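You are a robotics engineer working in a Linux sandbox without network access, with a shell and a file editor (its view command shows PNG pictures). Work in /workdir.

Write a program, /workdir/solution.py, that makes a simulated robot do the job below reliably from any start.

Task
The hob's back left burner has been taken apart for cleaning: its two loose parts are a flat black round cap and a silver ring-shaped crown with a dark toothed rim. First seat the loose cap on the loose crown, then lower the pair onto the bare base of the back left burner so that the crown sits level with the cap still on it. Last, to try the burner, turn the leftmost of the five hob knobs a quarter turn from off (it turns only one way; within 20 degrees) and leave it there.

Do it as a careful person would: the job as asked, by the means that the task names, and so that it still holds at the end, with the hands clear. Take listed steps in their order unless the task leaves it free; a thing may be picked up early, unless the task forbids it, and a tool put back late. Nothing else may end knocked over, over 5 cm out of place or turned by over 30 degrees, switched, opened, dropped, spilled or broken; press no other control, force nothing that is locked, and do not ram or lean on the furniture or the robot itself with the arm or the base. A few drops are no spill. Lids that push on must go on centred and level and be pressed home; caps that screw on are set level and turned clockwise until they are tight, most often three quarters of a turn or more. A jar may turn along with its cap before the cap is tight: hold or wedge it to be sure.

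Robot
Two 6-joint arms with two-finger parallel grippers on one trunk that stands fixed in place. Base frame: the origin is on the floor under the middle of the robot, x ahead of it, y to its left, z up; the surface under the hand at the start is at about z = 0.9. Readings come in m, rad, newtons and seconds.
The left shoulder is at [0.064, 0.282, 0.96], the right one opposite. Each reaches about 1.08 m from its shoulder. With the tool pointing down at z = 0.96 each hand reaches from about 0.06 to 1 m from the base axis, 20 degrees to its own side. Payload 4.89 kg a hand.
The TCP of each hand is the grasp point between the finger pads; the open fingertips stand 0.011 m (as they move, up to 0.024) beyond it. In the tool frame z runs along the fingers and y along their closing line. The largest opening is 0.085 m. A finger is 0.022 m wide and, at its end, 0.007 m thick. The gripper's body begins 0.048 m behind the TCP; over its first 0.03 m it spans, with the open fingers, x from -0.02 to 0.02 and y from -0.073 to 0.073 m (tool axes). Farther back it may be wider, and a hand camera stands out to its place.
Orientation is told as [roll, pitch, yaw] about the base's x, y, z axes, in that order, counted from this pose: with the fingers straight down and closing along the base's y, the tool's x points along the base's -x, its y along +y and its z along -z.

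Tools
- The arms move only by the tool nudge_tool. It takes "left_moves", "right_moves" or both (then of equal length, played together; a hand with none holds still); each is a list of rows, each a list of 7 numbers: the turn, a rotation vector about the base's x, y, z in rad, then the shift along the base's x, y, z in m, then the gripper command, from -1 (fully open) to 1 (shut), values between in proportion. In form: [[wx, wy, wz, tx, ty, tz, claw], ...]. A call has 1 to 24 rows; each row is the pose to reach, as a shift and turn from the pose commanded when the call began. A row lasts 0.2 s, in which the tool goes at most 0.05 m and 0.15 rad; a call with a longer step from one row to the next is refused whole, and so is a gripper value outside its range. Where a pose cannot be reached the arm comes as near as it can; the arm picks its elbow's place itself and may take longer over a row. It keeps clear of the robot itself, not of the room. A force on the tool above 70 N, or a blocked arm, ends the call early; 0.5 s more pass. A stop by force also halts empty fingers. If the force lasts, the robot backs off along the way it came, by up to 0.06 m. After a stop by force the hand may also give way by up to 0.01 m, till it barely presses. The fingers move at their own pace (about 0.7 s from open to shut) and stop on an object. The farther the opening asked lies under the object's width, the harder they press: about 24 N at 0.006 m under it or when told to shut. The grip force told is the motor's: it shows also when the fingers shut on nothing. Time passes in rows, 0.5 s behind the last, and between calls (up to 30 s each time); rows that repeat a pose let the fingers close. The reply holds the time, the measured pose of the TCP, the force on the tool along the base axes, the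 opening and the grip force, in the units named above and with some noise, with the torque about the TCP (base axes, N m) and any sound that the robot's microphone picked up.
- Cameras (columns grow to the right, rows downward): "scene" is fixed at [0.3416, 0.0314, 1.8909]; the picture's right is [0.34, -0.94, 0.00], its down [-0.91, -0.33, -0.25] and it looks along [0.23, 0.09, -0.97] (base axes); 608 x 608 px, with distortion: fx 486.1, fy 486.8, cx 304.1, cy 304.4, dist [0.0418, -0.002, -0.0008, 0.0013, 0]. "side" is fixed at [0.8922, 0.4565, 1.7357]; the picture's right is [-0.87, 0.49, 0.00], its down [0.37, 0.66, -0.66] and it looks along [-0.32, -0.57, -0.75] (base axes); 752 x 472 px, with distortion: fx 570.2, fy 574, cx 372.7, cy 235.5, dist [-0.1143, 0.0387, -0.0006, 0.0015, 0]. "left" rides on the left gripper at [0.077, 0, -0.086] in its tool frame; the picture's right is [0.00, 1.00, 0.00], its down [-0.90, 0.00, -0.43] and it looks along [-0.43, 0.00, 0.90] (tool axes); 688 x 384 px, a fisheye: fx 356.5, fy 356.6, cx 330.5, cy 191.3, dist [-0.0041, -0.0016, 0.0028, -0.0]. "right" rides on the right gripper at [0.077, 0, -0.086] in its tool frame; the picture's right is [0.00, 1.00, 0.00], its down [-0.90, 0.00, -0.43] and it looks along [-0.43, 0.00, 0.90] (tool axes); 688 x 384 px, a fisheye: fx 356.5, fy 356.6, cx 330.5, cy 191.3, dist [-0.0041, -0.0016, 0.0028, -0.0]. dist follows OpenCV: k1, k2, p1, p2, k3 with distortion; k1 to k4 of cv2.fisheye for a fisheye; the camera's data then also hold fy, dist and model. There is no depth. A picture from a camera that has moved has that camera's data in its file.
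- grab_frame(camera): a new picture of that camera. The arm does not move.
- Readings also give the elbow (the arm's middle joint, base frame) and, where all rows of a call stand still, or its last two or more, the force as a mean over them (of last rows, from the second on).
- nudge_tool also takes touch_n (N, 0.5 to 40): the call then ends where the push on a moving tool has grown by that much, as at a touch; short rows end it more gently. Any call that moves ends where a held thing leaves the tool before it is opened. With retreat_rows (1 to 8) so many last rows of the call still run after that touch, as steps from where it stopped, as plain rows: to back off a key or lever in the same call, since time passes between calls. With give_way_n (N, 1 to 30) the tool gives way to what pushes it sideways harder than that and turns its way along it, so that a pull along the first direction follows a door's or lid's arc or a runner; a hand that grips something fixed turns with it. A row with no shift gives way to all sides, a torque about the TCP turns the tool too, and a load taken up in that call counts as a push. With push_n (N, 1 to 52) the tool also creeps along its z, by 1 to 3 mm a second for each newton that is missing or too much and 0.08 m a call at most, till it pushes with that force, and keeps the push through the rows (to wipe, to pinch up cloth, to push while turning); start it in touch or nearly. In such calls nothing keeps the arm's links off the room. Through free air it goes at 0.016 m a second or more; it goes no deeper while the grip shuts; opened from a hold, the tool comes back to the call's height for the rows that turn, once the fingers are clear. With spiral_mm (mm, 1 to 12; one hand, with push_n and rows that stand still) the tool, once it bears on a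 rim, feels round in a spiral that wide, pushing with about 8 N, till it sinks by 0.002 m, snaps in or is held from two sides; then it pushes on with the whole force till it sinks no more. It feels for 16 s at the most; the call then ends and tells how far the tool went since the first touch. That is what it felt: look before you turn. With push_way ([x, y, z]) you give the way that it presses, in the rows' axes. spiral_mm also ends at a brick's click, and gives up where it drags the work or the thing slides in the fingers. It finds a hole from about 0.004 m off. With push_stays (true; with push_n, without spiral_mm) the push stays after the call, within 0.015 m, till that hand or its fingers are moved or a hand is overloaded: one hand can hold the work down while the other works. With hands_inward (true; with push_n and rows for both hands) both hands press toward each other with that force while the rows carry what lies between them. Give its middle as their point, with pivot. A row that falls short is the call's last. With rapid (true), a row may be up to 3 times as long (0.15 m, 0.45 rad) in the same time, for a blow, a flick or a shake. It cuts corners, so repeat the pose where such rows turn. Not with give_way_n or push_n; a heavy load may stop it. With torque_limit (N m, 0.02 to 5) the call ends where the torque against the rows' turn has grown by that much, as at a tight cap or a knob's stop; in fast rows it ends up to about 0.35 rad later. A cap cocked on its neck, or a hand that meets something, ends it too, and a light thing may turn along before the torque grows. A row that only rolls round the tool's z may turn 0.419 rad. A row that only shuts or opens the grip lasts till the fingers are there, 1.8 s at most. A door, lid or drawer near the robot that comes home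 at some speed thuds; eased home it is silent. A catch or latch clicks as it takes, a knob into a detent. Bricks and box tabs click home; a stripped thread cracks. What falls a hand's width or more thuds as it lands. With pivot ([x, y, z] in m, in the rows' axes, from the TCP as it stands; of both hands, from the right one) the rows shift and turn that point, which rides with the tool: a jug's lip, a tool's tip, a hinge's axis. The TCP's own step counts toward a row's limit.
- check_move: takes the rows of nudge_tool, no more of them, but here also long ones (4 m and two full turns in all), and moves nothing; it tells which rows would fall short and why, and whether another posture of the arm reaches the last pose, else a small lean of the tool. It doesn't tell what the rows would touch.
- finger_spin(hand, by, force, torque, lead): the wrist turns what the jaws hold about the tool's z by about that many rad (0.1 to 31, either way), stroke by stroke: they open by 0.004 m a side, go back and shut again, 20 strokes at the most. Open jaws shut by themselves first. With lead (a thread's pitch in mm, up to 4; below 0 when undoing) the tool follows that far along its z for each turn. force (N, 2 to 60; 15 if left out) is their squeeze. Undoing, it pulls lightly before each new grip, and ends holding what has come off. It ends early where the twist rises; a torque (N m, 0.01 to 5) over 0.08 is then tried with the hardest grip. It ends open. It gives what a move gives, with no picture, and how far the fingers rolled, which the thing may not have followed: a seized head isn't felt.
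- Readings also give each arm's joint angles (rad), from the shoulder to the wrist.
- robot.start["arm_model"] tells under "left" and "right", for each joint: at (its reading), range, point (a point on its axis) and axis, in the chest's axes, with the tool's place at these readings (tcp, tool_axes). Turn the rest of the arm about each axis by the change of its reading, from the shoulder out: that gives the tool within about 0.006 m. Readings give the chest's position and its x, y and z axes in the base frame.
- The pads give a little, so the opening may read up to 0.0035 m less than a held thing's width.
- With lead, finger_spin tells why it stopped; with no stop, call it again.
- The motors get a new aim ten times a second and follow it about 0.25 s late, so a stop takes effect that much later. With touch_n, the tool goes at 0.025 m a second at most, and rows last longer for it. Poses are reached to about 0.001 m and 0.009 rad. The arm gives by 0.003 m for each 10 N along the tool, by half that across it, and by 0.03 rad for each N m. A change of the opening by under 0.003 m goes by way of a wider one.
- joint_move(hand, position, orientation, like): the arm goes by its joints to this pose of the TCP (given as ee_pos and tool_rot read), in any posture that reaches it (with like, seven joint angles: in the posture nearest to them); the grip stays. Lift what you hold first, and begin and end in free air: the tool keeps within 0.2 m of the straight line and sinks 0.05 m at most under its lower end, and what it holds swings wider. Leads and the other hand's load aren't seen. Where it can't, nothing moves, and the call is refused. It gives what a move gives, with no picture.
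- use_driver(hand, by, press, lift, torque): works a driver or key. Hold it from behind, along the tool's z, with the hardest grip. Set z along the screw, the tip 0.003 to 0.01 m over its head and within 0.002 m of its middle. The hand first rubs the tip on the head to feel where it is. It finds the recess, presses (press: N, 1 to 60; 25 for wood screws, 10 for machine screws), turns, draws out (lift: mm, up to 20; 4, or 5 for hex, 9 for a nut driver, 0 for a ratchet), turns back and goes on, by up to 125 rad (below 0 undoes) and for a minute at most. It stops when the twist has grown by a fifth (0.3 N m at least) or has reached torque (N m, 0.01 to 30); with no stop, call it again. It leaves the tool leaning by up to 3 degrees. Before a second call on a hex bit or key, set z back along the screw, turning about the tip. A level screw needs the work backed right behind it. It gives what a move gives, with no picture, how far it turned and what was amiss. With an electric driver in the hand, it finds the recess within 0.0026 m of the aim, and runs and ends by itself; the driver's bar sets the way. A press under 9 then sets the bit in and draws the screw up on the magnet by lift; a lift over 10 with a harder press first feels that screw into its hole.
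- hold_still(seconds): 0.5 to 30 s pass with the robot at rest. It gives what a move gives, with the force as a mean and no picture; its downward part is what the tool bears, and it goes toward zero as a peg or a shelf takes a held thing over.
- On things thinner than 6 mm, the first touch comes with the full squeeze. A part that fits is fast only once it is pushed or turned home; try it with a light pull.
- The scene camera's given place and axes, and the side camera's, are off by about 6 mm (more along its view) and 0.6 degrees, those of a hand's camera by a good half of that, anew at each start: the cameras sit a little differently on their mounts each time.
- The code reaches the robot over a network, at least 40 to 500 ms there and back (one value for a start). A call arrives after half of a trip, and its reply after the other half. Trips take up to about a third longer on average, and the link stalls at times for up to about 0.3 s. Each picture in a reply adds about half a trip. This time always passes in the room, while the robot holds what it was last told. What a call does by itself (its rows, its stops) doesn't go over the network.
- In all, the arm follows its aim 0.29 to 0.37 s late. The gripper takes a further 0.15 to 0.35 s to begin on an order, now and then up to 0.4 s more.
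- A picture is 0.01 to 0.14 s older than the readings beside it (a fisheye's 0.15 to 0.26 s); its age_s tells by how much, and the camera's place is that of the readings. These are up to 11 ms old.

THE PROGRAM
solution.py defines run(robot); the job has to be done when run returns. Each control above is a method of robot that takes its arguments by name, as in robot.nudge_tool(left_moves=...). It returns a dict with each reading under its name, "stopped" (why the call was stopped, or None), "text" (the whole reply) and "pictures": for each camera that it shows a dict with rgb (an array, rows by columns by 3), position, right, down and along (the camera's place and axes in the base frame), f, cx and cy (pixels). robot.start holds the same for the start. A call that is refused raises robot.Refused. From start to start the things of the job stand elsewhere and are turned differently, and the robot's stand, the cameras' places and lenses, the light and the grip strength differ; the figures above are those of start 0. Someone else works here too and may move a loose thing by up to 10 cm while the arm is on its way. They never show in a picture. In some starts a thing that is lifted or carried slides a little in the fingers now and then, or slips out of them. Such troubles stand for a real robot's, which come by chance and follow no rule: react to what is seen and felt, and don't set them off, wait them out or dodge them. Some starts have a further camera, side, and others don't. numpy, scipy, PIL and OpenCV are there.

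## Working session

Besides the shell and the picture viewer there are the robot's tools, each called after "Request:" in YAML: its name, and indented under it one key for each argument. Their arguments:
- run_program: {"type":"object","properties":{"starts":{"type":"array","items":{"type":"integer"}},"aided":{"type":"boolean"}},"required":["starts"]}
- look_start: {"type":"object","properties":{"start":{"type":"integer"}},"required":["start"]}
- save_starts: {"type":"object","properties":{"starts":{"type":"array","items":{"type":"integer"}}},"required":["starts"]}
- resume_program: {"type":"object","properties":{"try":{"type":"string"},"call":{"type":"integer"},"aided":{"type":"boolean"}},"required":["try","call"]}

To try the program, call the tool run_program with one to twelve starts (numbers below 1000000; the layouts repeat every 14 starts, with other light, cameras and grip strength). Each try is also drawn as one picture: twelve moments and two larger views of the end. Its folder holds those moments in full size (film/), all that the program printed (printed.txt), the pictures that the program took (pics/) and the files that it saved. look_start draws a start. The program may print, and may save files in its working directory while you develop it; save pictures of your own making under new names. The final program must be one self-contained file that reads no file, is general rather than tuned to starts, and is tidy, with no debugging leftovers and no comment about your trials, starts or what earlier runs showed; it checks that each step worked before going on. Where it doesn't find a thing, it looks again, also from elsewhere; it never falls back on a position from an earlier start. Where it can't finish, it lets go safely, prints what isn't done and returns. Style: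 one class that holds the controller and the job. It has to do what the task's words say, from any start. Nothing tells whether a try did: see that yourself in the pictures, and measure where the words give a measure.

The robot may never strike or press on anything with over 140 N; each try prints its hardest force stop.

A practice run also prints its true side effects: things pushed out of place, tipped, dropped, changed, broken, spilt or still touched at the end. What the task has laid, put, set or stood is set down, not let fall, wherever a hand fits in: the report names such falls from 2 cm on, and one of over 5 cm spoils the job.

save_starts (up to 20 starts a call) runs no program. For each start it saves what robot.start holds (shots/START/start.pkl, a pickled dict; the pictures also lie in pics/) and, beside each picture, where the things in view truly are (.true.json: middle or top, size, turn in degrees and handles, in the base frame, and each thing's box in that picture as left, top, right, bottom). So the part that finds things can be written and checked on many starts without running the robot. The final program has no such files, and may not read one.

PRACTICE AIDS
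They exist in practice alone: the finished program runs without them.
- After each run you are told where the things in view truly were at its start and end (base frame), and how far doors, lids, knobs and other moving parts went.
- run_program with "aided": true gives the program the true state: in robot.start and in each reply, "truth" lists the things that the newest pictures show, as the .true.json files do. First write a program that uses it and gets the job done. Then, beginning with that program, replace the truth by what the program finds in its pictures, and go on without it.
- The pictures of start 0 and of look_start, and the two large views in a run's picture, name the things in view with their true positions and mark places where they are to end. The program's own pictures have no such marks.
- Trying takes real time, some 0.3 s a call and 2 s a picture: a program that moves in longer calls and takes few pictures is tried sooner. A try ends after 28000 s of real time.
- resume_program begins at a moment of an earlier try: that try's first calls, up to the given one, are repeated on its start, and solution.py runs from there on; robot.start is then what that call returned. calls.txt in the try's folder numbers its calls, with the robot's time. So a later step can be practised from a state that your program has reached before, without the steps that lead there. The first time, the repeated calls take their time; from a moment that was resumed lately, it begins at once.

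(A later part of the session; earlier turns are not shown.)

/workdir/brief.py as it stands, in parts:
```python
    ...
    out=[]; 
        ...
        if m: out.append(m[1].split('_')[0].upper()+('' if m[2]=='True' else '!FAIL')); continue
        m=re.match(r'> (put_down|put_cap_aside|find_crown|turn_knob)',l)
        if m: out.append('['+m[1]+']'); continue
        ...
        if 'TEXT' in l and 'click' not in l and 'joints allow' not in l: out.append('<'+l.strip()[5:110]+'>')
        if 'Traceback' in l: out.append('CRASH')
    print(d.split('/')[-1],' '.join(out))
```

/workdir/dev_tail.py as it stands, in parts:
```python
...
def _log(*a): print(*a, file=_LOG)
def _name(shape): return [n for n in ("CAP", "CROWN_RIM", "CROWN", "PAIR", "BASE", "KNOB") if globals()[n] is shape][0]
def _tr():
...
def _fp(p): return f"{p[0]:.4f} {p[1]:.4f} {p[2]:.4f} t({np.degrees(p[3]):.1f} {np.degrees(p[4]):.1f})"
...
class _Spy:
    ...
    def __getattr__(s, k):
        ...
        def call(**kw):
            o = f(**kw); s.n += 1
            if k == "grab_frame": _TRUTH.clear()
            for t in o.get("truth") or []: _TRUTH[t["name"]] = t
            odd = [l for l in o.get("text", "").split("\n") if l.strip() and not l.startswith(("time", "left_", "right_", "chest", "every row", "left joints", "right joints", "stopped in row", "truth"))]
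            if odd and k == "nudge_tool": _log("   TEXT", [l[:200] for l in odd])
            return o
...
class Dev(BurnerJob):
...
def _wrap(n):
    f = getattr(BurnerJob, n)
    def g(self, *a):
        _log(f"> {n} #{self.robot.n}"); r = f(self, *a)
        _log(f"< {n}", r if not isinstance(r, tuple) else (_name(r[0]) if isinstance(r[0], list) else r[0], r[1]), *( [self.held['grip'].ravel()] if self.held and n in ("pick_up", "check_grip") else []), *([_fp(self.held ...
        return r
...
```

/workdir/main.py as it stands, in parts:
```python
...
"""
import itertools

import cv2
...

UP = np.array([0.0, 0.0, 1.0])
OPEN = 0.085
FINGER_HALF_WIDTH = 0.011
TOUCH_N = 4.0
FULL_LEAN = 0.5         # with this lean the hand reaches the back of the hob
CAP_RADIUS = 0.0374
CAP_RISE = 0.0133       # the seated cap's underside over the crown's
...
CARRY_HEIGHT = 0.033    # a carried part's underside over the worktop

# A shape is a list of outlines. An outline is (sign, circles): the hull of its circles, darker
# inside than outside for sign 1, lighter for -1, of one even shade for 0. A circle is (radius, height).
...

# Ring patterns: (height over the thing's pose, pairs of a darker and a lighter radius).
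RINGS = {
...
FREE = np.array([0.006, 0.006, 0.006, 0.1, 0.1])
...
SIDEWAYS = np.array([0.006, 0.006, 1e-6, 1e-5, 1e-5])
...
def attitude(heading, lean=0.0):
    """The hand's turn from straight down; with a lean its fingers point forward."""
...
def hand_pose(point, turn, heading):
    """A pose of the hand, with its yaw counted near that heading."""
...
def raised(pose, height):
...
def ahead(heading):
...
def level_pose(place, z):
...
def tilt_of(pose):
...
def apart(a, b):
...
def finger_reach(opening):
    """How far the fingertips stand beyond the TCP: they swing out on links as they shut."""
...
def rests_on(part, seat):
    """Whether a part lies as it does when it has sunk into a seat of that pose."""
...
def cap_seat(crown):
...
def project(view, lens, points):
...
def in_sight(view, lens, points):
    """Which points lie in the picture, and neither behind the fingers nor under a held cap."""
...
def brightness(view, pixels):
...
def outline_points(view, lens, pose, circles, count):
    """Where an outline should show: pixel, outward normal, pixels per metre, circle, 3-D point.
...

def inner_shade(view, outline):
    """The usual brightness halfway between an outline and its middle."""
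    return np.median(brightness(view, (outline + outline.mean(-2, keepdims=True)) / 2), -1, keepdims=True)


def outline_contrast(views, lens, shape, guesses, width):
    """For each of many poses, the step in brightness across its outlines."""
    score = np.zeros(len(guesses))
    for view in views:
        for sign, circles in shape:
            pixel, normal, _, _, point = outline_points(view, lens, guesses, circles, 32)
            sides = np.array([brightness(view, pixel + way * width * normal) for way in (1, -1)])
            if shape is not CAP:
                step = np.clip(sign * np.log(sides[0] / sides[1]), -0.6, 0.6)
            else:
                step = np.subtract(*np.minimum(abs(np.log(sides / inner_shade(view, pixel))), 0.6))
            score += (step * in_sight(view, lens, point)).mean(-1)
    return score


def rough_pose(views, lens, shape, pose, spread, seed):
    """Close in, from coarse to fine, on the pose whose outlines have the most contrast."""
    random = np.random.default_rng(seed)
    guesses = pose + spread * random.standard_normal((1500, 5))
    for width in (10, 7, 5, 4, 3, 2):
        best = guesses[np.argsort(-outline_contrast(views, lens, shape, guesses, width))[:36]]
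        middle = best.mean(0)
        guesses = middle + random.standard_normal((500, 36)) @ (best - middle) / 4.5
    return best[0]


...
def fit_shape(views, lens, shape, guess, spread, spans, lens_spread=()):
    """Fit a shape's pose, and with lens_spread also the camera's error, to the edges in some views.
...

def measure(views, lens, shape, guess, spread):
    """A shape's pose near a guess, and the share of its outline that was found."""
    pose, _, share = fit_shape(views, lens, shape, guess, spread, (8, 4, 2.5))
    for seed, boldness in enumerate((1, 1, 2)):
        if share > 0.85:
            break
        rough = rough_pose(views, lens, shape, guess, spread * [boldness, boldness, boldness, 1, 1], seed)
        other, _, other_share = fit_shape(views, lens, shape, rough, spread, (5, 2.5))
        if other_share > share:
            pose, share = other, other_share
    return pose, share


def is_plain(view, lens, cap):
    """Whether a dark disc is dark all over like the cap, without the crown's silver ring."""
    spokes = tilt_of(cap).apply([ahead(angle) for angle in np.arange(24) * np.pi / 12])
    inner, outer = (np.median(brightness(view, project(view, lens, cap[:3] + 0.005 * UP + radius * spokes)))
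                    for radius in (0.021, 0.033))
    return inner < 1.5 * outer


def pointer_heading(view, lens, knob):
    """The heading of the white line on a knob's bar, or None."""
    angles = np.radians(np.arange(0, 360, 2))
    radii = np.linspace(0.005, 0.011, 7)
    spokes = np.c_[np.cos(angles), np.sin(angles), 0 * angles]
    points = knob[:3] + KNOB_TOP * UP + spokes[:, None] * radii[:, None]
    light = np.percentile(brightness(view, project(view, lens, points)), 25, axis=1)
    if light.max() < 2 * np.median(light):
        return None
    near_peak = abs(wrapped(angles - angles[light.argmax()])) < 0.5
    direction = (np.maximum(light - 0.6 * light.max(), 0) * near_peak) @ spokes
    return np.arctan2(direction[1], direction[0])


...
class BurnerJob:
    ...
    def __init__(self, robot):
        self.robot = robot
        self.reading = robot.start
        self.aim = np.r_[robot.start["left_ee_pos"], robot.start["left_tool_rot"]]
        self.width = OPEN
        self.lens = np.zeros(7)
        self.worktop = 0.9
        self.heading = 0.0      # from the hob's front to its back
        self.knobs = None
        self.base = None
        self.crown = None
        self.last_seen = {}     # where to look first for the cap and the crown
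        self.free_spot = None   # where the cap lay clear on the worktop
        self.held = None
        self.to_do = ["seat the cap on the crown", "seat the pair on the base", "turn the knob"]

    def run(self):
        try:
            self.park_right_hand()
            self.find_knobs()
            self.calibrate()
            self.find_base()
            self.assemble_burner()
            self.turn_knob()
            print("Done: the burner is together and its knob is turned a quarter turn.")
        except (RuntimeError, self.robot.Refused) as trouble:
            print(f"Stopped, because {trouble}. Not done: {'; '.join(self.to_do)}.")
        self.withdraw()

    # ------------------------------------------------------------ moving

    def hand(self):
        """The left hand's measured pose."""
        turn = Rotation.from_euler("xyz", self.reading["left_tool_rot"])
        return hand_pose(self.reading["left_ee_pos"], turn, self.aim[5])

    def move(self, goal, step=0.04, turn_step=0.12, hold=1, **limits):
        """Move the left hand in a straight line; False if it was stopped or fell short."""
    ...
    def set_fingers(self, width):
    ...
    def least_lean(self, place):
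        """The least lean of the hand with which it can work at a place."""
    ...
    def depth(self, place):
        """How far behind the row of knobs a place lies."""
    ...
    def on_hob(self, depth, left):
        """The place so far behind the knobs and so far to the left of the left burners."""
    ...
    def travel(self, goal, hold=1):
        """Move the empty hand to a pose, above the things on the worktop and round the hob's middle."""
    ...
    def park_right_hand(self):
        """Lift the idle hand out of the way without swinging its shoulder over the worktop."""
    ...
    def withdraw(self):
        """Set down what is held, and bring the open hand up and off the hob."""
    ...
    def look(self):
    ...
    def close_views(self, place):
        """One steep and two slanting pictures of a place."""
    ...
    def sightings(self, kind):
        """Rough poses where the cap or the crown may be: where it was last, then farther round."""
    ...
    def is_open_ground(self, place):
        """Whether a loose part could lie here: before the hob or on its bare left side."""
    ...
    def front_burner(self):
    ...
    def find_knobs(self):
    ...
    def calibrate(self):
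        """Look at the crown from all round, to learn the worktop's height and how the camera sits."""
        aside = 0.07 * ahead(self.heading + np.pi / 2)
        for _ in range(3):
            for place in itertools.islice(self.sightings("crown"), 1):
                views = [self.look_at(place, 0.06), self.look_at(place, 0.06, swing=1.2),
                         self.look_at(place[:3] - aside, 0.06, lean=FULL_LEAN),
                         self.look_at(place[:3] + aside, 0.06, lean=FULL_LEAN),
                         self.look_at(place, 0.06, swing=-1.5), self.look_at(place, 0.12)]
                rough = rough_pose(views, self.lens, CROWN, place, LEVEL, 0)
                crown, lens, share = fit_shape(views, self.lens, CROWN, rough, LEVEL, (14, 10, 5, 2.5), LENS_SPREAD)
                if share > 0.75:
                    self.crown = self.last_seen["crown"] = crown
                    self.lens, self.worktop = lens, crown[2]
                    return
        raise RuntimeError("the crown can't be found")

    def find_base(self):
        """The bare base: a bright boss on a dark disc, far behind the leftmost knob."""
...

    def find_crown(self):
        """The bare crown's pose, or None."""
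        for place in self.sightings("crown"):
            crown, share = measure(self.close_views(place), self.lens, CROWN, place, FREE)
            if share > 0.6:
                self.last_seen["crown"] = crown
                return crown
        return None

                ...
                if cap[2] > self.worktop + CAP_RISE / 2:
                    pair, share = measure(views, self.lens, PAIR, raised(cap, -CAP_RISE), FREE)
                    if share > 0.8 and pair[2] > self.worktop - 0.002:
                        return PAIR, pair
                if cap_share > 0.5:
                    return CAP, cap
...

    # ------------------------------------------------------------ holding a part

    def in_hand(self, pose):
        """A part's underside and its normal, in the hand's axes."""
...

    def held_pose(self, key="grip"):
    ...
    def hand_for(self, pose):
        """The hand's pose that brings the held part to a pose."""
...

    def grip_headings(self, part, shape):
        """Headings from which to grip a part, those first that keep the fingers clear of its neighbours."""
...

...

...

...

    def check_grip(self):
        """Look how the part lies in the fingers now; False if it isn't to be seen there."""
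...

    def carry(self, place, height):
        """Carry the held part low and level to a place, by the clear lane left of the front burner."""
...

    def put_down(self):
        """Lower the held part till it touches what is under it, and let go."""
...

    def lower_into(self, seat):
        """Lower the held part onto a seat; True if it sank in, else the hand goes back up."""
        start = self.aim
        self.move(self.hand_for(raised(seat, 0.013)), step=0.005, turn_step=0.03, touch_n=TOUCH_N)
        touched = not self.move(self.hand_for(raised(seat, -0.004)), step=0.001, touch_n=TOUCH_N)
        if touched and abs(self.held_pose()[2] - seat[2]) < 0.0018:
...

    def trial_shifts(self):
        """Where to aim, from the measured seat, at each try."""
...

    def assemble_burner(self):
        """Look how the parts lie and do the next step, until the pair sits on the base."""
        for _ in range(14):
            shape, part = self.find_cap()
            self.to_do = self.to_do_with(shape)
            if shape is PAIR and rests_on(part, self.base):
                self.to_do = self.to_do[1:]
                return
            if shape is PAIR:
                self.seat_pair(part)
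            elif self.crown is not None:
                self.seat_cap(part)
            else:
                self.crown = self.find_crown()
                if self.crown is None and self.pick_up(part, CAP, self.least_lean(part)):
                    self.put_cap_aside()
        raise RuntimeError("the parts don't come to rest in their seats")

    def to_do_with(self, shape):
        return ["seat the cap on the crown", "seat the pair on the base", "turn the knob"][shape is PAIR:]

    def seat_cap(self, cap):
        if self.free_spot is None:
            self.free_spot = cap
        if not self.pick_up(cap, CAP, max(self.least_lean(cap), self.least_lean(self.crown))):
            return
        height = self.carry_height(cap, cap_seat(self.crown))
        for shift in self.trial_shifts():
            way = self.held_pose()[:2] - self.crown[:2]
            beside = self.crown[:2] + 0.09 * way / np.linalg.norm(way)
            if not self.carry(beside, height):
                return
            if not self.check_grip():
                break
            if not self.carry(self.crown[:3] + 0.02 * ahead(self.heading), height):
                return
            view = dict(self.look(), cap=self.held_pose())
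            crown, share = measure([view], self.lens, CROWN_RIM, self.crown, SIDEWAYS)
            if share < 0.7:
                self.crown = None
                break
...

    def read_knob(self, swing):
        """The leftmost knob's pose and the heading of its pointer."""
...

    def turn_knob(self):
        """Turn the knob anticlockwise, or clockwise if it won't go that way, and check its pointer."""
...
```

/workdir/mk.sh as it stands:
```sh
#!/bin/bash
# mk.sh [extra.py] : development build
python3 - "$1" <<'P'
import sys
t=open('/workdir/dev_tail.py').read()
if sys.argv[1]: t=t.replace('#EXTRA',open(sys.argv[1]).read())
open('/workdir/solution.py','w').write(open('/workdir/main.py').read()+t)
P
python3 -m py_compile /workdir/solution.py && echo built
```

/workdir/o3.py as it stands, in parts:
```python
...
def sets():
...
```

```bash
cd /workdir && python3 - <<'E'
s=open('main.py').read()
def sub(a,b,new):
    global s
    i=s.index(a); j=s.index(b,i); s=s[:i]+new+s[j:]
def rep(a,b):
    global s
    assert s.count(a)==1,(a,s.count(a)); s=s.replace(a,b)

sub('# A shape is a list','# Ring patterns','''# A shape is made of outlines. An outline is (sign, circles): the hull of its circles, darker
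# inside than outside for sign 1. A circle is (radius, height).
CAP = ((1, ((CAP_RADIUS, 0.0031), (CAP_RADIUS, 0.0065))),)
CROWN_RIM = ((1, ((0.0387, 0.0148),)),)
CROWN = CROWN_RIM + ((1, ((0.0157, 0.0092),)),)
PAIR = ((1, ((0.0387, 0.0148), (CAP_RADIUS, 0.0065 + CAP_RISE))),)
BASE = ((-1, ((0.0147, 0.0), (0.0147, 0.0047))),)
KNOB = ((1, ((0.0153, 0.0087), (0.0153, 0.0149))),)

# The least and the most opening of a good grip. A pair has to be held by the crown, not by its cap.
OPENINGS = {CAP: (0.072, 0.0785), CROWN: (0.072, 0.082), PAIR: (0.077, 0.082)}

''')
rep('''UP = np.array([0.0, 0.0, 1.0])
''','''STEPS = ("seat the cap on the crown", "seat the pair on the base", "turn the knob")

UP = np.array([0.0, 0.0, 1.0])
''')
sub('def inner_shade','def rough_pose','''def outline_contrast(views, lens, shape, guesses, width):
    """For each of many poses, the mean step in brightness across its outlines.

    The cap may lie before something darker, so for it any step away from its own shade counts.
    """
    steps = []
    for view, (sign, circles) in itertools.product(views, shape):
        pixel, normal, _, _, point = outline_points(view, lens, guesses, circles, 32)
        outside, inside = (np.log(brightness(view, pixel + way * width * normal)) for way in (1, -1))
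        if shape is CAP:
            face = (pixel + pixel.mean(-2, keepdims=True)) / 2
            shade = np.log(np.median(brightness(view, face), -1, keepdims=True))
            step = np.minimum(abs(outside - shade), 0.6) - np.minimum(abs(inside - shade), 0.6)
        else:
            step = np.clip(sign * (outside - inside), -0.6, 0.6)
        steps.append(step * in_sight(view, lens, point))
    return np.mean(steps, (0, 2))


''')
sub('def measure(','def pointer_heading','''def measure(views, lens, shape, guess, spread):
    """A shape's pose near a guess, and the share of its outline that was found."""
    fits = [fit_shape(views, lens, shape, guess, spread, (8, 4, 2.5))]
    for seed, boldness in enumerate((1, 1, 2)):
        if fits[-1][2] > 0.85:
            break
        rough = rough_pose(views, lens, shape, guess, spread * np.r_[3 * [boldness], 1, 1], seed)
        fits.append(fit_shape(views, lens, shape, rough, spread, (5, 2.5)))
    poses, _, shares = map(np.array, zip(*fits))
    best = np.argmax(shares + outline_contrast(views, lens, shape, poses, 3))
    return poses[best], shares[best]


def is_plain(view, lens, cap):
    """Whether a disc is dark all over like the cap, without the base's boss or the crown's silver."""
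    spokes = tilt_of(cap).apply([ahead(angle) for angle in np.arange(24) * np.pi / 12])
    rings = cap[:3] + 0.005 * UP + np.multiply.outer([0.008, 0.021, 0.033], spokes)
    shades = np.median(brightness(view, project(view, lens, rings)), 1)
    return shades.max() < 1.5 * shades[-1]


''')
sub('        self.knobs = None\n','    # ------------------------------------------------------------ moving','''        self.knobs = None
        self.base = None
        self.last_seen = {}     # where to look first for the cap and the crown
        self.spots = []         # places on the worktop where a part may be set aside
        self.held = None
        self.misses = 0         # failed grips in a row
        self.steps_done = 0

    def run(self):
        try:
            self.park_right_hand()
            self.find_knobs()
            self.calibrate()
            self.find_base()
            self.assemble_burner()
            self.turn_knob()
            print("Done: the burner is together and its knob is turned a quarter turn.")
        except (RuntimeError, self.robot.Refused) as trouble:
            print(f"Stopped, because {trouble}. Not done: {'; '.join(STEPS[self.steps_done:])}.")
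        with contextlib.suppress(self.robot.Refused):
            self.withdraw()

''')
rep('import itertools\n','import contextlib\nimport itertools\n')
rep('''                    self.crown = self.last_seen["crown"] = crown
                    self.lens, self.worktop = lens, crown[2]
''','''                    self.lens, self.worktop, self.last_seen["crown"] = lens, crown[2], crown
                    self.spots = [crown[:3], crown[:3] + 0.19 * ahead(self.heading - np.pi / 2)]
''')
sub('    def find_crown(self):','    # ------------------------------------------------------------ holding','''    def candidates(self, kind, shape):
        """For each sighting in two rounds of the search: close views, the pose and the share found."""
        for place in itertools.chain(self.sightings(kind), self.sightings(kind)):
            views = self.close_views(place)
            pose, share = measure(views, self.lens, shape, place, FREE)
            if share > 0.3 and apart(pose, place) > 0.015 and self.is_open_ground(pose):
                views = self.close_views(pose)
                pose, share = measure(views, self.lens, shape, pose, FREE)
            if self.is_open_ground(pose):
                yield views, pose, share

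    def lies_flat(self, part):
        """Whether a part lies on the worktop itself, and not on the hob or the other part."""
        return part[2] < self.worktop + 0.0013

    def settled(self, part):
        return level_pose(part, self.worktop) if self.lies_flat(part) else part

    def find_crown(self):
        """The bare crown's pose."""
        for _, crown, share in self.candidates("crown", CROWN):
            if share > 0.6:
                self.last_seen["crown"] = crown
                return self.settled(crown)
        raise RuntimeError("the crown can't be found")

    def find_cap(self):
        """(CAP, its pose) for a loose cap; (PAIR, the crown's pose) if it is seated on the crown."""
        for views, cap, share in self.candidates("cap", CAP):
            if share < 0.33 or not is_plain(views[0], self.lens, cap):
                continue
            self.last_seen["cap"] = cap
            if cap[2] > self.worktop + CAP_RISE / 2:
                pair, share = measure(views, self.lens, PAIR, raised(cap, -CAP_RISE), FREE)
                if share > 0.72 and pair[2] > self.worktop - 0.002:
                    return PAIR, self.settled(pair)
            return CAP, self.settled(cap)
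        raise RuntimeError("the cap can't be found")

''')
sub('    def grip_headings','    def check_grip','''    def grip_heading(self, part, shape):
        """A heading that keeps the fingers clear of a part's neighbours; another after each miss."""
        on_worktop = self.depth(part) < -0.03
        obstacles = [(knob, 0.02) for knob in self.knobs] + [(self.front_burner(), 0.035)]
        if shape is CAP:
            obstacles.append((self.last_seen["crown"], 0.04))

        def merit(swing):
            across = 0.047 * ahead(self.heading + swing + np.pi / 2)
            fingers = (part[:3] + across, part[:3] - across)
            gaps = [apart(finger, place) - radius for finger in fingers for place, radius in obstacles]
            if on_worktop:
                gaps += [-0.045 - self.depth(finger) for finger in fingers]
            return min(*gaps, 0.02) - 0.003 * abs(swing)

        swings = np.pi / 10 * (np.arange(-5, 5) if on_worktop else np.arange(-2, 2))
        return self.heading + sorted(swings, key=merit, reverse=True)[self.misses % 3]

    def close_on(self, part, shape, lean):
        """Bring the fingers down round a part and shut them; False if they don't grip its rim."""
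        heading = self.grip_heading(part, shape)
        tips = finger_reach(0.076) * np.cos(lean) + FINGER_HALF_WIDTH * np.sin(lean)
        offset = (tips + 0.0025) * UP - 0.008 * np.sin(lean) * ahead(heading)
        grip, above = (hand_pose(part[:3] + tilt_of(part).apply(offset + rise * UP),
                                 tilt_of(part) * attitude(heading, lean), heading) for rise in (0.0, 0.035))
        if not self.travel(above):
            return False
        if self.move(grip, step=0.005, touch_n=TOUCH_N):
            self.set_fingers(0.066)
            least, most = OPENINGS[shape]
            if least < self.reading["left_opening"] < most:
                return True
            self.set_fingers(OPEN)
        self.move(above, step=0.01)
        return False

    def pick_up(self, part, shape, lean):
        """Grip a part, note how it lies in the fingers and lift it a little; False if that failed."""
        if not self.close_on(part, shape, lean):
            self.misses += 1
            return False
        self.misses = 0
        views = [self.look()]
        gripped, share = measure(views, self.lens, shape, part, SIDEWAYS)
        if share < 0.4 or apart(gripped, part) > 0.006:
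            gripped = part
        # One picture tells height and tilt with a bias, so only changes from this one count later.
        seen, _ = measure(views, self.lens, shape, gripped, FREE)
        if np.linalg.norm((seen - gripped) / FREE) > 0.5:
            seen = gripped
        self.held = {"shape": shape, "lean": lean, "grip": self.in_hand(gripped), "seen": self.in_hand(seen)}
        self.move(raised(self.aim, self.carry_height(part) - part[2]), step=0.01)
        return self.still_holding()

    def carry_height(self, part):
        """The height at which a part clears the hob, and what it rests on."""
        return max(self.worktop + CARRY_HEIGHT, part[2] + 0.016)

    def still_holding(self):
        """Whether the fingers have their whole load; if not, they let go of what is left and rise."""
        opening = self.reading["left_opening"]
        if opening > OPENINGS[self.held["shape"]][0]:
            return True
        if opening > OPENINGS[CAP][0]:
            self.put_down()
        else:
            self.release(fall=0.02)
        return False

    def release(self, fall=0.0):
        """Open the fingers, rise, and note where the load should lie now."""
        part, shape = self.held_pose(), self.held["shape"]
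        part[2] = max(part[2] - fall, self.worktop)
        self.last_seen["cap" if shape is CAP else "crown"] = part
        if shape is PAIR:
            self.last_seen["cap"] = cap_seat(part)
        self.held = None
        self.set_fingers(OPEN)
        self.move(raised(self.aim, 0.04), step=0.01)

''')
sub('    def carry(self','    def put_down','''    def carry(self, place):
        """Carry the held part low and level to a place, by the clear lane left of the front burner."""
        here, back = self.held_pose(), self.depth(self.base)
        lane = [(-0.05, 0.09), (back - 0.15, 0.09), (back - 0.085, 0.0)]
        low, high = sorted((self.depth(here), self.depth(place)))
        stops = [self.on_hob(depth, left) for depth, left in lane if low < depth < high - 0.01]
        if self.depth(place) < self.depth(here):
            stops.reverse()
        for stop in stops + [place]:
            height = max(self.worktop + CARRY_HEIGHT, here[2] if apart(stop, here) < 0.1 else 0.0)
            arrived = self.move(self.hand_for(level_pose(stop, height)), step=0.02, turn_step=0.08)
            if not self.still_holding():
                return False
            if not arrived:
                self.put_down()
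                return False
        return True

''')
rep('''    def lower_into(self, seat):''','''    def set_aside(self, other):
        """Set the held part down before the hob, well away from the other part."""
        if self.carry(max(self.spots, key=lambda spot: apart(spot, other))):
            self.put_down()

    def lower_into(self, seat):''')
sub('    def assemble_burner','    def read_knob','''    def assemble_burner(self):
        """Look how the parts lie and do the next step, until the pair sits on the base."""
        for _ in range(20):
            shape, part = self.find_cap()
            self.steps_done = 1 if shape is PAIR else 0
            if shape is PAIR and rests_on(part, self.base):
                self.steps_done = 2
                return
            if shape is PAIR:
                self.seat_pair(part)
            elif not self.lies_flat(part):
                if self.pick_up(part, CAP, self.least_lean(part)):
                    self.set_aside(part)
            elif self.lies_flat(crown := self.find_crown()):
                self.seat_cap(part, crown)
            elif self.pick_up(crown, CROWN, self.least_lean(crown)):
                self.set_aside(part)
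        raise RuntimeError("the parts don't come to rest in their seats")

    def seat_cap(self, cap, crown):
        """Carry the cap over the crown, look at both once more, and lower it in."""
        if not self.pick_up(cap, CAP, max(self.least_lean(cap), self.least_lean(crown))):
            return
        for shift in self.trial_shifts():
            if not self.carry(crown + 0.09 * (cap - crown) / apart(cap, crown)):
                return
            if not self.check_grip():
                break
            if not self.carry(crown[:3] + 0.02 * ahead(self.heading)):
                return
            view = dict(self.look(), cap=self.held_pose())
            seen, share = measure([view], self.lens, CROWN_RIM, crown, SIDEWAYS)
            if share < 0.7:
                break
            crown = self.last_seen["crown"] = seen
            if not self.carry(crown):
                return
            if self.lower_into(cap_seat(crown) + shift):
                self.release()
                return
            if not self.still_holding():
                return
        self.set_aside(crown)

    def seat_pair(self, pair):
        """Carry the pair over the base, look how it lies in the fingers, and lower it on."""
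        if not self.pick_up(pair, PAIR, FULL_LEAN):
            return
        for shift in self.trial_shifts():
            if not self.carry(self.base):
                return
            if not self.check_grip():
                break
            if self.lower_into(self.base + shift):
                self.release()
                return
            if not self.still_holding():
                return
        self.put_down()

''')
rep('''        start = self.aim
        self.move(self.hand_for(raised(seat, 0.013)), step=0.005, turn_step=0.03, touch_n=TOUCH_N)
''','''        start = self.aim
        self.move(self.hand_for(raised(seat, 0.013)), step=0.005, turn_step=0.03, touch_n=TOUCH_N)
''')
open('main.py','w').write(s)
t=open('dev_tail.py').read()
t=t.replace("isinstance(r[0], list)","isinstance(r[0], tuple)").replace("put_cap_aside","set_aside").replace("def g(self, *a):","def g(self, *a, **k):").replace("r = f(self, *a)\n","r = f(self, *a, **k)\n")
t=t.replace('''"left joints", "right joints"''','''"left joints", "right joints", "left joint", "right joint"''').replace("if l.strip() and not","if l.strip() and 'joints allow' not in l and not")
t=t.replace("o = f(**kw); s.n += 1","o = f(**kw); s.n += 1\n            if s.n > 520: raise SystemError('too many calls')")
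open('dev_tail.py','w').write(t)
b=open('brief.py').read().replace('put_cap_aside|find_crown','set_aside').replace("        if 'Traceback'","        if 'FORCE' in l: out.append('\\n   {'+l.strip()[6:]+'}')\n        if 'Traceback'")
open('brief.py','w').write(b)
E
python3 -c "import sys;print(sys.version)"; python3 -m py_compile main.py && cat > o7.py <<'E'
from off import *
from o3 import sets
for m,t in sets():
    v=view(m['run'],m['ns'][0]); cap=m['pose']
    if m['share']<0.3: continue
    spokes = M.tilt_of(cap).apply([M.ahead(a) for a in np.arange(24) * np.pi / 12])
    rings = cap[:3] + 0.005 * M.UP + np.multiply.outer([0.008, 0.021, 0.033], spokes)
    sh = np.median(M.brightness(v, M.project(v, v['lens'], rings)), 1)
    print(f"{'T' if t else 'F'}{sh.max()/sh[-1]:.2f}",end=' ')
E
python3 o7.py
```

```text
3.13.15 (main, Aug  5 2026, 12:25:43) [GCC 15.3.0]
T1.00 T1.00 F1.00 T1.00 F1.00 T1.00 T1.00 T1.00 T1.00 T1.00 T1.00 T1.00 T1.00 T1.00 T1.00 T1.00 T1.00 T1.00 T1.00 T1.00 T1.00 T1.00 T1.00 T1.00 T1.00 T1.00 T1.00 T1.00 T1.00 T1.00 T1.00 T1.00 T1.00 T1.00 T1.00 T1.00 T1.00 T1.00 T1.00 T1.00 T1.00 T1.00 T1.00 T1.01 T1.00 T1.00 T1.00 T1.00 T1.00 T1.04 F4.37 F4.30 F4.40 T1.00 T1.00 T1.00 T1.61 T1.00 T1.00 T1.00 T1.00 T1.00 T1.00 T1.00 T1.00 T1.01 T1.02 T1.00 F4.25 F4.11 F4.33 T1.00 T1.00 T1.00 T1.00 T1.00 T1.00 T1.00 T1.00 T1.00 F4.48 F4.84 F4.44 
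```

```bash
cd /workdir && cat > x2.py <<'E'
# forced misplacements and drops
PLAN = __PLAN__
_Dev0 = Dev
class Dev(_Dev0):
    def __init__(self, robot):
        super().__init__(robot)
        self.rng = np.random.default_rng(int(robot.start["pictures"]["left"]["rgb"].sum()))
        self.plan = PLAN(self.rng); self.inside = False
    def due(self, what):
        return self.held and self.plan and self.plan[0][0] == what + " " + _name(self.held["shape"]) and self.placing
    placing = False
    def seat_cap(self, *a):
        self.placing = True; r = super().seat_cap(*a); self.placing = False; return r
    def seat_pair(self, *a):
        self.placing = True; r = super().seat_pair(*a); self.placing = False; return r
    def lower_into(self, seat):
        if self.due("miss"):
            what, size = self.plan.pop(0)
            off = np.r_[size * ahead(self.rng.uniform(0, 2 * np.pi)), 0, 0]
            r = super().lower_into(seat + off)
            _log(f"   FORCE {what} {np.round(off[:2]*1e3,1)} sank {r}")
            if not r:
                if self.reading["left_opening"] < 0.07: return False
                self.move(self.hand_for(raised(seat + off, 0.006)), step=0.005)
            return True
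        return super().lower_into(seat)
    def move(self, goal, *a, **k):
        if self.due("drop") and k.get("step") == 0.02:
            what, dist = self.plan[0]
            target = self.last_seen["crown"] if "CAP" in what else self.base
            here = self.held_pose(); start = self.aim
            for f in np.linspace(0, 1, 200):
                if apart(here[:3] + f * (goal - start)[:3], target) < dist:
                    self.plan.pop(0)
                    super().move(start + f * (goal - start), *a, **k)
                    _log(f"   FORCE {what} at {dist*1e3:.0f}")
                    self.set_fingers(OPEN); self.set_fingers(0.066)
                    return False
        return super().move(goal, *a, **k)
    def find_cap(self):
        r = super().find_cap(); _log("   FORCE found", _name(r[0]), _fp(r[1]), "//", _tr()); return r
    def turn_knob(self): pass
E
cat > mkx.sh <<'E'
#!/bin/bash
python3 - "$1" <<'P'
import sys
open('/tmp/x.py','w').write(open('/workdir/x2.py').read().replace('__PLAN__','lambda r: '+sys.argv[1]))
P
./mk.sh /tmp/x.py
E
chmod +x mkx.sh; ./mkx.sh '[("miss CAP", r.choice([.0025,.004,.007,.012])), ("drop CAP", r.uniform(.025,.07)), ("drop PAIR", r.uniform(.01,.07)), ("miss PAIR", r.choice([.003,.005,.01]))]'
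```

```text
built
```

Request:
run_program:
  starts: [4,7,8,24]
  aided: true

```text
start 4: the program ran to its end; ended at 374 s after 247 calls; force stops 0; side effects: none; picture: runs/012_start4/film.png
truly, at the start (base frame, m): medium burner cap middle [0.409, -0.095, 0.904], turned -90.0 degrees; back left burner crown top [0.45, 0.1, 0.916], turned -90.0 degrees; medium burner crown middle [0.45, 0.1, 0.908], turned -90.0 degrees; back left burner knob middle [0.569, -0.053, 0.916], turned to 0.0 degrees (shut 0.0, open 150.0); middle burner knob middle [0.569, -0.185, 0.916], turned to 0.0 degrees (shut 0.0, open 150.0); front left burner knob middle [0.569, -0.119, 0.916], turned to 0.0 degrees (shut 0.0, open 150.0); front right burner knob middle [0.569, -0.251, 0.916], turned to 0.0 degrees (shut 0.0, open 150.0); back right burner knob middle [0.569, -0.317, 0.916], turned to 0.0 degrees (shut 0.0, open 150.0); small saucepan middle [0.739, -0.194, 0.996], turned -175.0 degrees; small burner cap middle [0.698, 0.018, 0.935], turned -90.0 degrees; small burner crown middle [0.698, 0.019, 0.926], turned -90.0 degrees; egg middle [0.805, -0.148, 0.975], turned 42.0 degrees
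truly, at the end (base frame, m): medium burner cap middle [0.904, 0.027, 0.935], turned -1.0 degrees; back left burner crown top [0.905, 0.026, 0.934], turned -92.0 degrees; medium burner crown middle [0.905, 0.026, 0.926], turned -92.0 degrees; back left burner knob middle [0.569, -0.053, 0.916], turned to 0.0 degrees (shut 0.0, open 150.0); striped tea towel middle [0.666, 0.28, 0.911]; small burner cap middle [0.698, 0.018, 0.935], turned -90.0 degrees; small burner crown middle [0.698, 0.019, 0.926], turned -90.0 degrees; front left burner knob middle [0.569, -0.119, 0.916], turned to 0.0 degrees (shut 0.0, open 150.0)
truly, parts that move: back left burner knob turns from 0 (shut) to 150 (open) degrees: 0 at the start, 0 to 0 on the way, 0 at the end; middle burner knob turns from 0 (shut) to 150 (open) degrees: 0 at the start, 0 to 0 on the way, 0 at the end; front left burner knob turns from 0 (shut) to 150 (open) degrees: 0 at the start, 0 to 0 on the way, 0 at the end; front right burner knob turns from 0 (shut) to 150 (open) degrees: 0 at the start, 0 to 0 on the way, 0 at the end; back right burner knob turns from 0 (shut) to 150 (open) degrees: 0 at the start, 0 to 0 on the way, 0 at the end; pepper grinder head turns from 0 (shut) to 360 (open) degrees: 0 at the start, 0 to 0 on the way, 0 at the end; salt grinder head turns from 0 (shut) to 360 (open) degrees: -0 at the start, -0 to -0 on the way, -0 at the end; kitchen timer dial turns from 0 (shut) to 355 (open) degrees: 0 at the start, 0 to 0 on the way, 0 at the end
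Done: the burner is together and its knob is turned a quarter turn.

start 7: the program ran to its end; ended at 673 s after 366 calls; force stops 0; side effects: none; picture: runs/012_start7/film.png
truly, at the start (base frame, m): medium burner cap middle [0.479, -0.057, 0.904], turned -139.0 degrees; back left burner crown top [0.45, 0.1, 0.916], turned -90.0 degrees; medium burner crown middle [0.45, 0.1, 0.908], turned -90.0 degrees; back left burner knob middle [0.569, -0.053, 0.916], turned to 0.0 degrees (shut 0.0, open 150.0); front left burner knob middle [0.569, -0.119, 0.916], turned to 0.0 degrees (shut 0.0, open 150.0); middle burner knob middle [0.569, -0.185, 0.916], turned to 0.0 degrees (shut 0.0, open 150.0); front right burner knob middle [0.569, -0.251, 0.916], turned to 0.0 degrees (shut 0.0, open 150.0); small burner cap middle [0.698, 0.018, 0.935], turned -90.0 degrees; striped tea towel middle [0.666, 0.28, 0.911]; small burner crown middle [0.698, 0.019, 0.926], turned -90.0 degrees; back right burner knob middle [0.569, -0.317, 0.916], turned to 0.0 degrees (shut 0.0, open 150.0)
truly, at the end (base frame, m): medium burner cap middle [0.844, 0.028, 0.929], turned 5.0 degrees; back left burner crown top [0.846, 0.027, 0.928], turned -89.0 degrees; medium burner crown middle [0.848, 0.027, 0.92], turned -89.0 degrees; back left burner knob middle [0.569, -0.053, 0.916], turned to 0.0 degrees (shut 0.0, open 150.0); striped tea towel middle [0.666, 0.28, 0.911]; small burner cap middle [0.699, 0.02, 0.935], turned -90.0 degrees; small burner crown middle [0.699, 0.019, 0.926], turned -90.0 degrees; top narrow unit drawer middle [0.59, 0.275, 0.778], slid to 0.0 (shut 0.0, open 0.66); front left burner knob middle [0.569, -0.119, 0.916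], turned to 0.0 degrees (shut 0.0, open 150.0)
truly, parts that move: back left burner knob turns from 0 (shut) to 150 (open) degrees: 0 at the start, 0 to 0 on the way, 0 at the end; front left burner knob turns from 0 (shut) to 150 (open) degrees: 0 at the start, 0 to 0 on the way, 0 at the end; middle burner knob turns from 0 (shut) to 150 (open) degrees: 0 at the start, 0 to 0 on the way, 0 at the end; front right burner knob turns from 0 (shut) to 150 (open) degrees: 0 at the start, 0 to 0 on the way, 0 at the end; back right burner knob turns from 0 (shut) to 150 (open) degrees: 0 at the start, 0 to 0 on the way, 0 at the end; top narrow unit drawer slides from 0 (shut) to 660 (open) mm: 0 at the start, 0 to 0 on the way, 0 at the end; second narrow unit drawer slides from 0 (shut) to 660 (open) mm: 0 at the start, 0 to 0 on the way, 0 at the end; pepper grinder head turns from 0 (shut) to 360 (open) degrees: 0 at the start, 0 to 0 on the way, 0 at the end
Stopped, because the parts don't come to rest in their seats. Not done: seat the pair on the base; turn the knob.

start 8: the program ran to its end; ended at 496 s after 273 calls; force stops 0; side effects: none; picture: runs/012_start8/film.png
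truly, at the start (base frame, m): medium burner cap middle [0.412, 0.001, 0.904], turned -61.0 degrees; back left burner crown top [0.45, 0.15, 0.916], turned -90.0 degrees; medium burner crown middle [0.45, 0.15, 0.908], turned -90.0 degrees; back left burner knob middle [0.569, -0.003, 0.916], turned to 0.0 degrees (shut 0.0, open 150.0); front right burner knob middle [0.569, -0.201, 0.916], turned to 0.0 degrees (shut 0.0, open 150.0); back right burner knob middle [0.569, -0.267, 0.916], turned to 0.0 degrees (shut 0.0, open 150.0); middle burner knob middle [0.569, -0.135, 0.916], turned to 0.0 degrees (shut 0.0, open 150.0); front left burner knob middle [0.569, -0.069, 0.916], turned to 0.0 degrees (shut 0.0, open 150.0); striped tea towel middle [0.666, 0.33, 0.911]; small saucepan middle [0.739, -0.145, 0.996], turned -176.0 degrees; small burner cap middle [0.699, 0.068, 0.935], turned -90.0 degrees; egg middle [0.824, -0.165, 0.975], turned 148.0 degrees; small burner crown middle [0.699, 0.068, 0.926], turned -90.0 degrees; egg middle [0.805, -0.098, 0.975], turned 42.0 degrees; wok burner cap middle [0.803, -0.136, 0.932], turned -90.0 degrees; wok burner crown middle [0.803, -0.136, 0.924], turned -90.0 degrees
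truly, at the end (base frame, m): medium burner cap middle [0.904, 0.077, 0.935], turned 16.0 degrees; back left burner crown top [0.905, 0.076, 0.934], turned -59.0 degrees; medium burner crown middle [0.905, 0.076, 0.926], turned -59.0 degrees; back left burner knob middle [0.569, -0.003, 0.916], turned to 0.0 degrees (shut 0.0, open 150.0); striped tea towel middle [0.666, 0.33, 0.911]; small burner cap middle [0.699, 0.068, 0.935], turned -90.0 degrees; small burner crown middle [0.699, 0.068, 0.926], turned -90.0 degrees; front left burner knob middle [0.569, -0.069, 0.916], turned to 0.0 degrees (shut 0.0, open 150.0); middle burner knob middle [0.569, -0.135, 0.916], turned to 0.0 degrees (shut 0.0, open 150.0)
truly, parts that move: back left burner knob turns from 0 (shut) to 150 (open) degrees: 0 at the start, 0 to 0 on the way, 0 at the end; front right burner knob turns from 0 (shut) to 150 (open) degrees: 0 at the start, 0 to 0 on the way, 0 at the end; back right burner knob turns from 0 (shut) to 150 (open) degrees: 0 at the start, 0 to 0 on the way, 0 at the end; middle burner knob turns from 0 (shut) to 150 (open) degrees: 0 at the start, 0 to 0 on the way, 0 at the end; front left burner knob turns from 0 (shut) to 150 (open) degrees: 0 at the start, 0 to 0 on the way, 0 at the end; kitchen timer dial turns from 0 (shut) to 355 (open) degrees: 0 at the start, 0 to 0 on the way, 0 at the end; pepper grinder head turns from 0 (shut) to 360 (open) degrees: 0 at the start, 0 to 0 on the way, 0 at the end; salt grinder head turns from 0 (shut) to 360 (open) degrees: -0 at the start, -0 to -0 on the way, -0 at the end
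Done: the burner is together and its knob is turned a quarter turn.

start 24: the program ran to its end; ended at 510 s after 331 calls; force stops 0; side effects: none; picture: runs/012_start24/film.png
truly, at the start (base frame, m): medium burner cap middle [0.4, -0.179, 0.904], turned 29.0 degrees; back left burner crown top [0.45, 0.05, 0.916], turned -90.0 degrees; medium burner crown middle [0.45, 0.05, 0.908], turned -90.0 degrees; back left burner knob middle [0.569, -0.103, 0.916], turned to 0.0 degrees (shut 0.0, open 150.0); middle burner knob middle [0.569, -0.235, 0.916], turned to 0.0 degrees (shut 0.0, open 150.0); front left burner knob middle [0.569, -0.169, 0.916], turned to 0.0 degrees (shut 0.0, open 150.0); front right burner knob middle [0.569, -0.301, 0.916], turned to 0.0 degrees (shut 0.0, open 150.0); back right burner knob middle [0.569, -0.367, 0.916], turned to 0.0 degrees (shut 0.0, open 150.0); striped tea towel middle [0.666, 0.23, 0.911]; small burner cap middle [0.698, -0.032, 0.935], turned -90.0 degrees
truly, at the end (base frame, m): medium burner cap middle [0.903, -0.024, 0.935], turned 90.0 degrees; back left burner crown top [0.904, -0.024, 0.934], turned -85.0 degrees; medium burner crown middle [0.904, -0.024, 0.926], turned -85.0 degrees; back left burner knob middle [0.569, -0.103, 0.916], turned to 0.0 degrees (shut 0.0, open 150.0); striped tea towel middle [0.666, 0.23, 0.911]; small burner cap middle [0.698, -0.031, 0.935], turned -90.0 degrees; small burner crown middle [0.699, -0.032, 0.926], turned -90.0 degrees; left pan support middle [0.38, 0.555, 0.922], turned 0.0 degrees
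truly, parts that move: back left burner knob turns from 0 (shut) to 150 (open) degrees: 0 at the start, 0 to 0 on the way, 0 at the end; middle burner knob turns from 0 (shut) to 150 (open) degrees: 0 at the start, 0 to 0 on the way, 0 at the end; front left burner knob turns from 0 (shut) to 150 (open) degrees: 0 at the start, 0 to 0 on the way, 0 at the end; front right burner knob turns from 0 (shut) to 150 (open) degrees: 0 at the start, 0 to 0 on the way, 0 at the end; back right burner knob turns from 0 (shut) to 150 (open) degrees: 0 at the start, 0 to 0 on the way, 0 at the end; pepper grinder head turns from 0 (shut) to 360 (open) degrees: 0 at the start, 0 to 0 on the way, 0 at the end; salt grinder head turns from 0 (shut) to 360 (open) degrees: -0 at the start, -0 to -0 on the way, -0 at the end; second narrow unit drawer slides from 0 (shut) to 660 (open) mm: 0 at the start, 0 to 0 on the way, 0 at the end
Done: the burner is together and its knob is turned a quarter turn.
```

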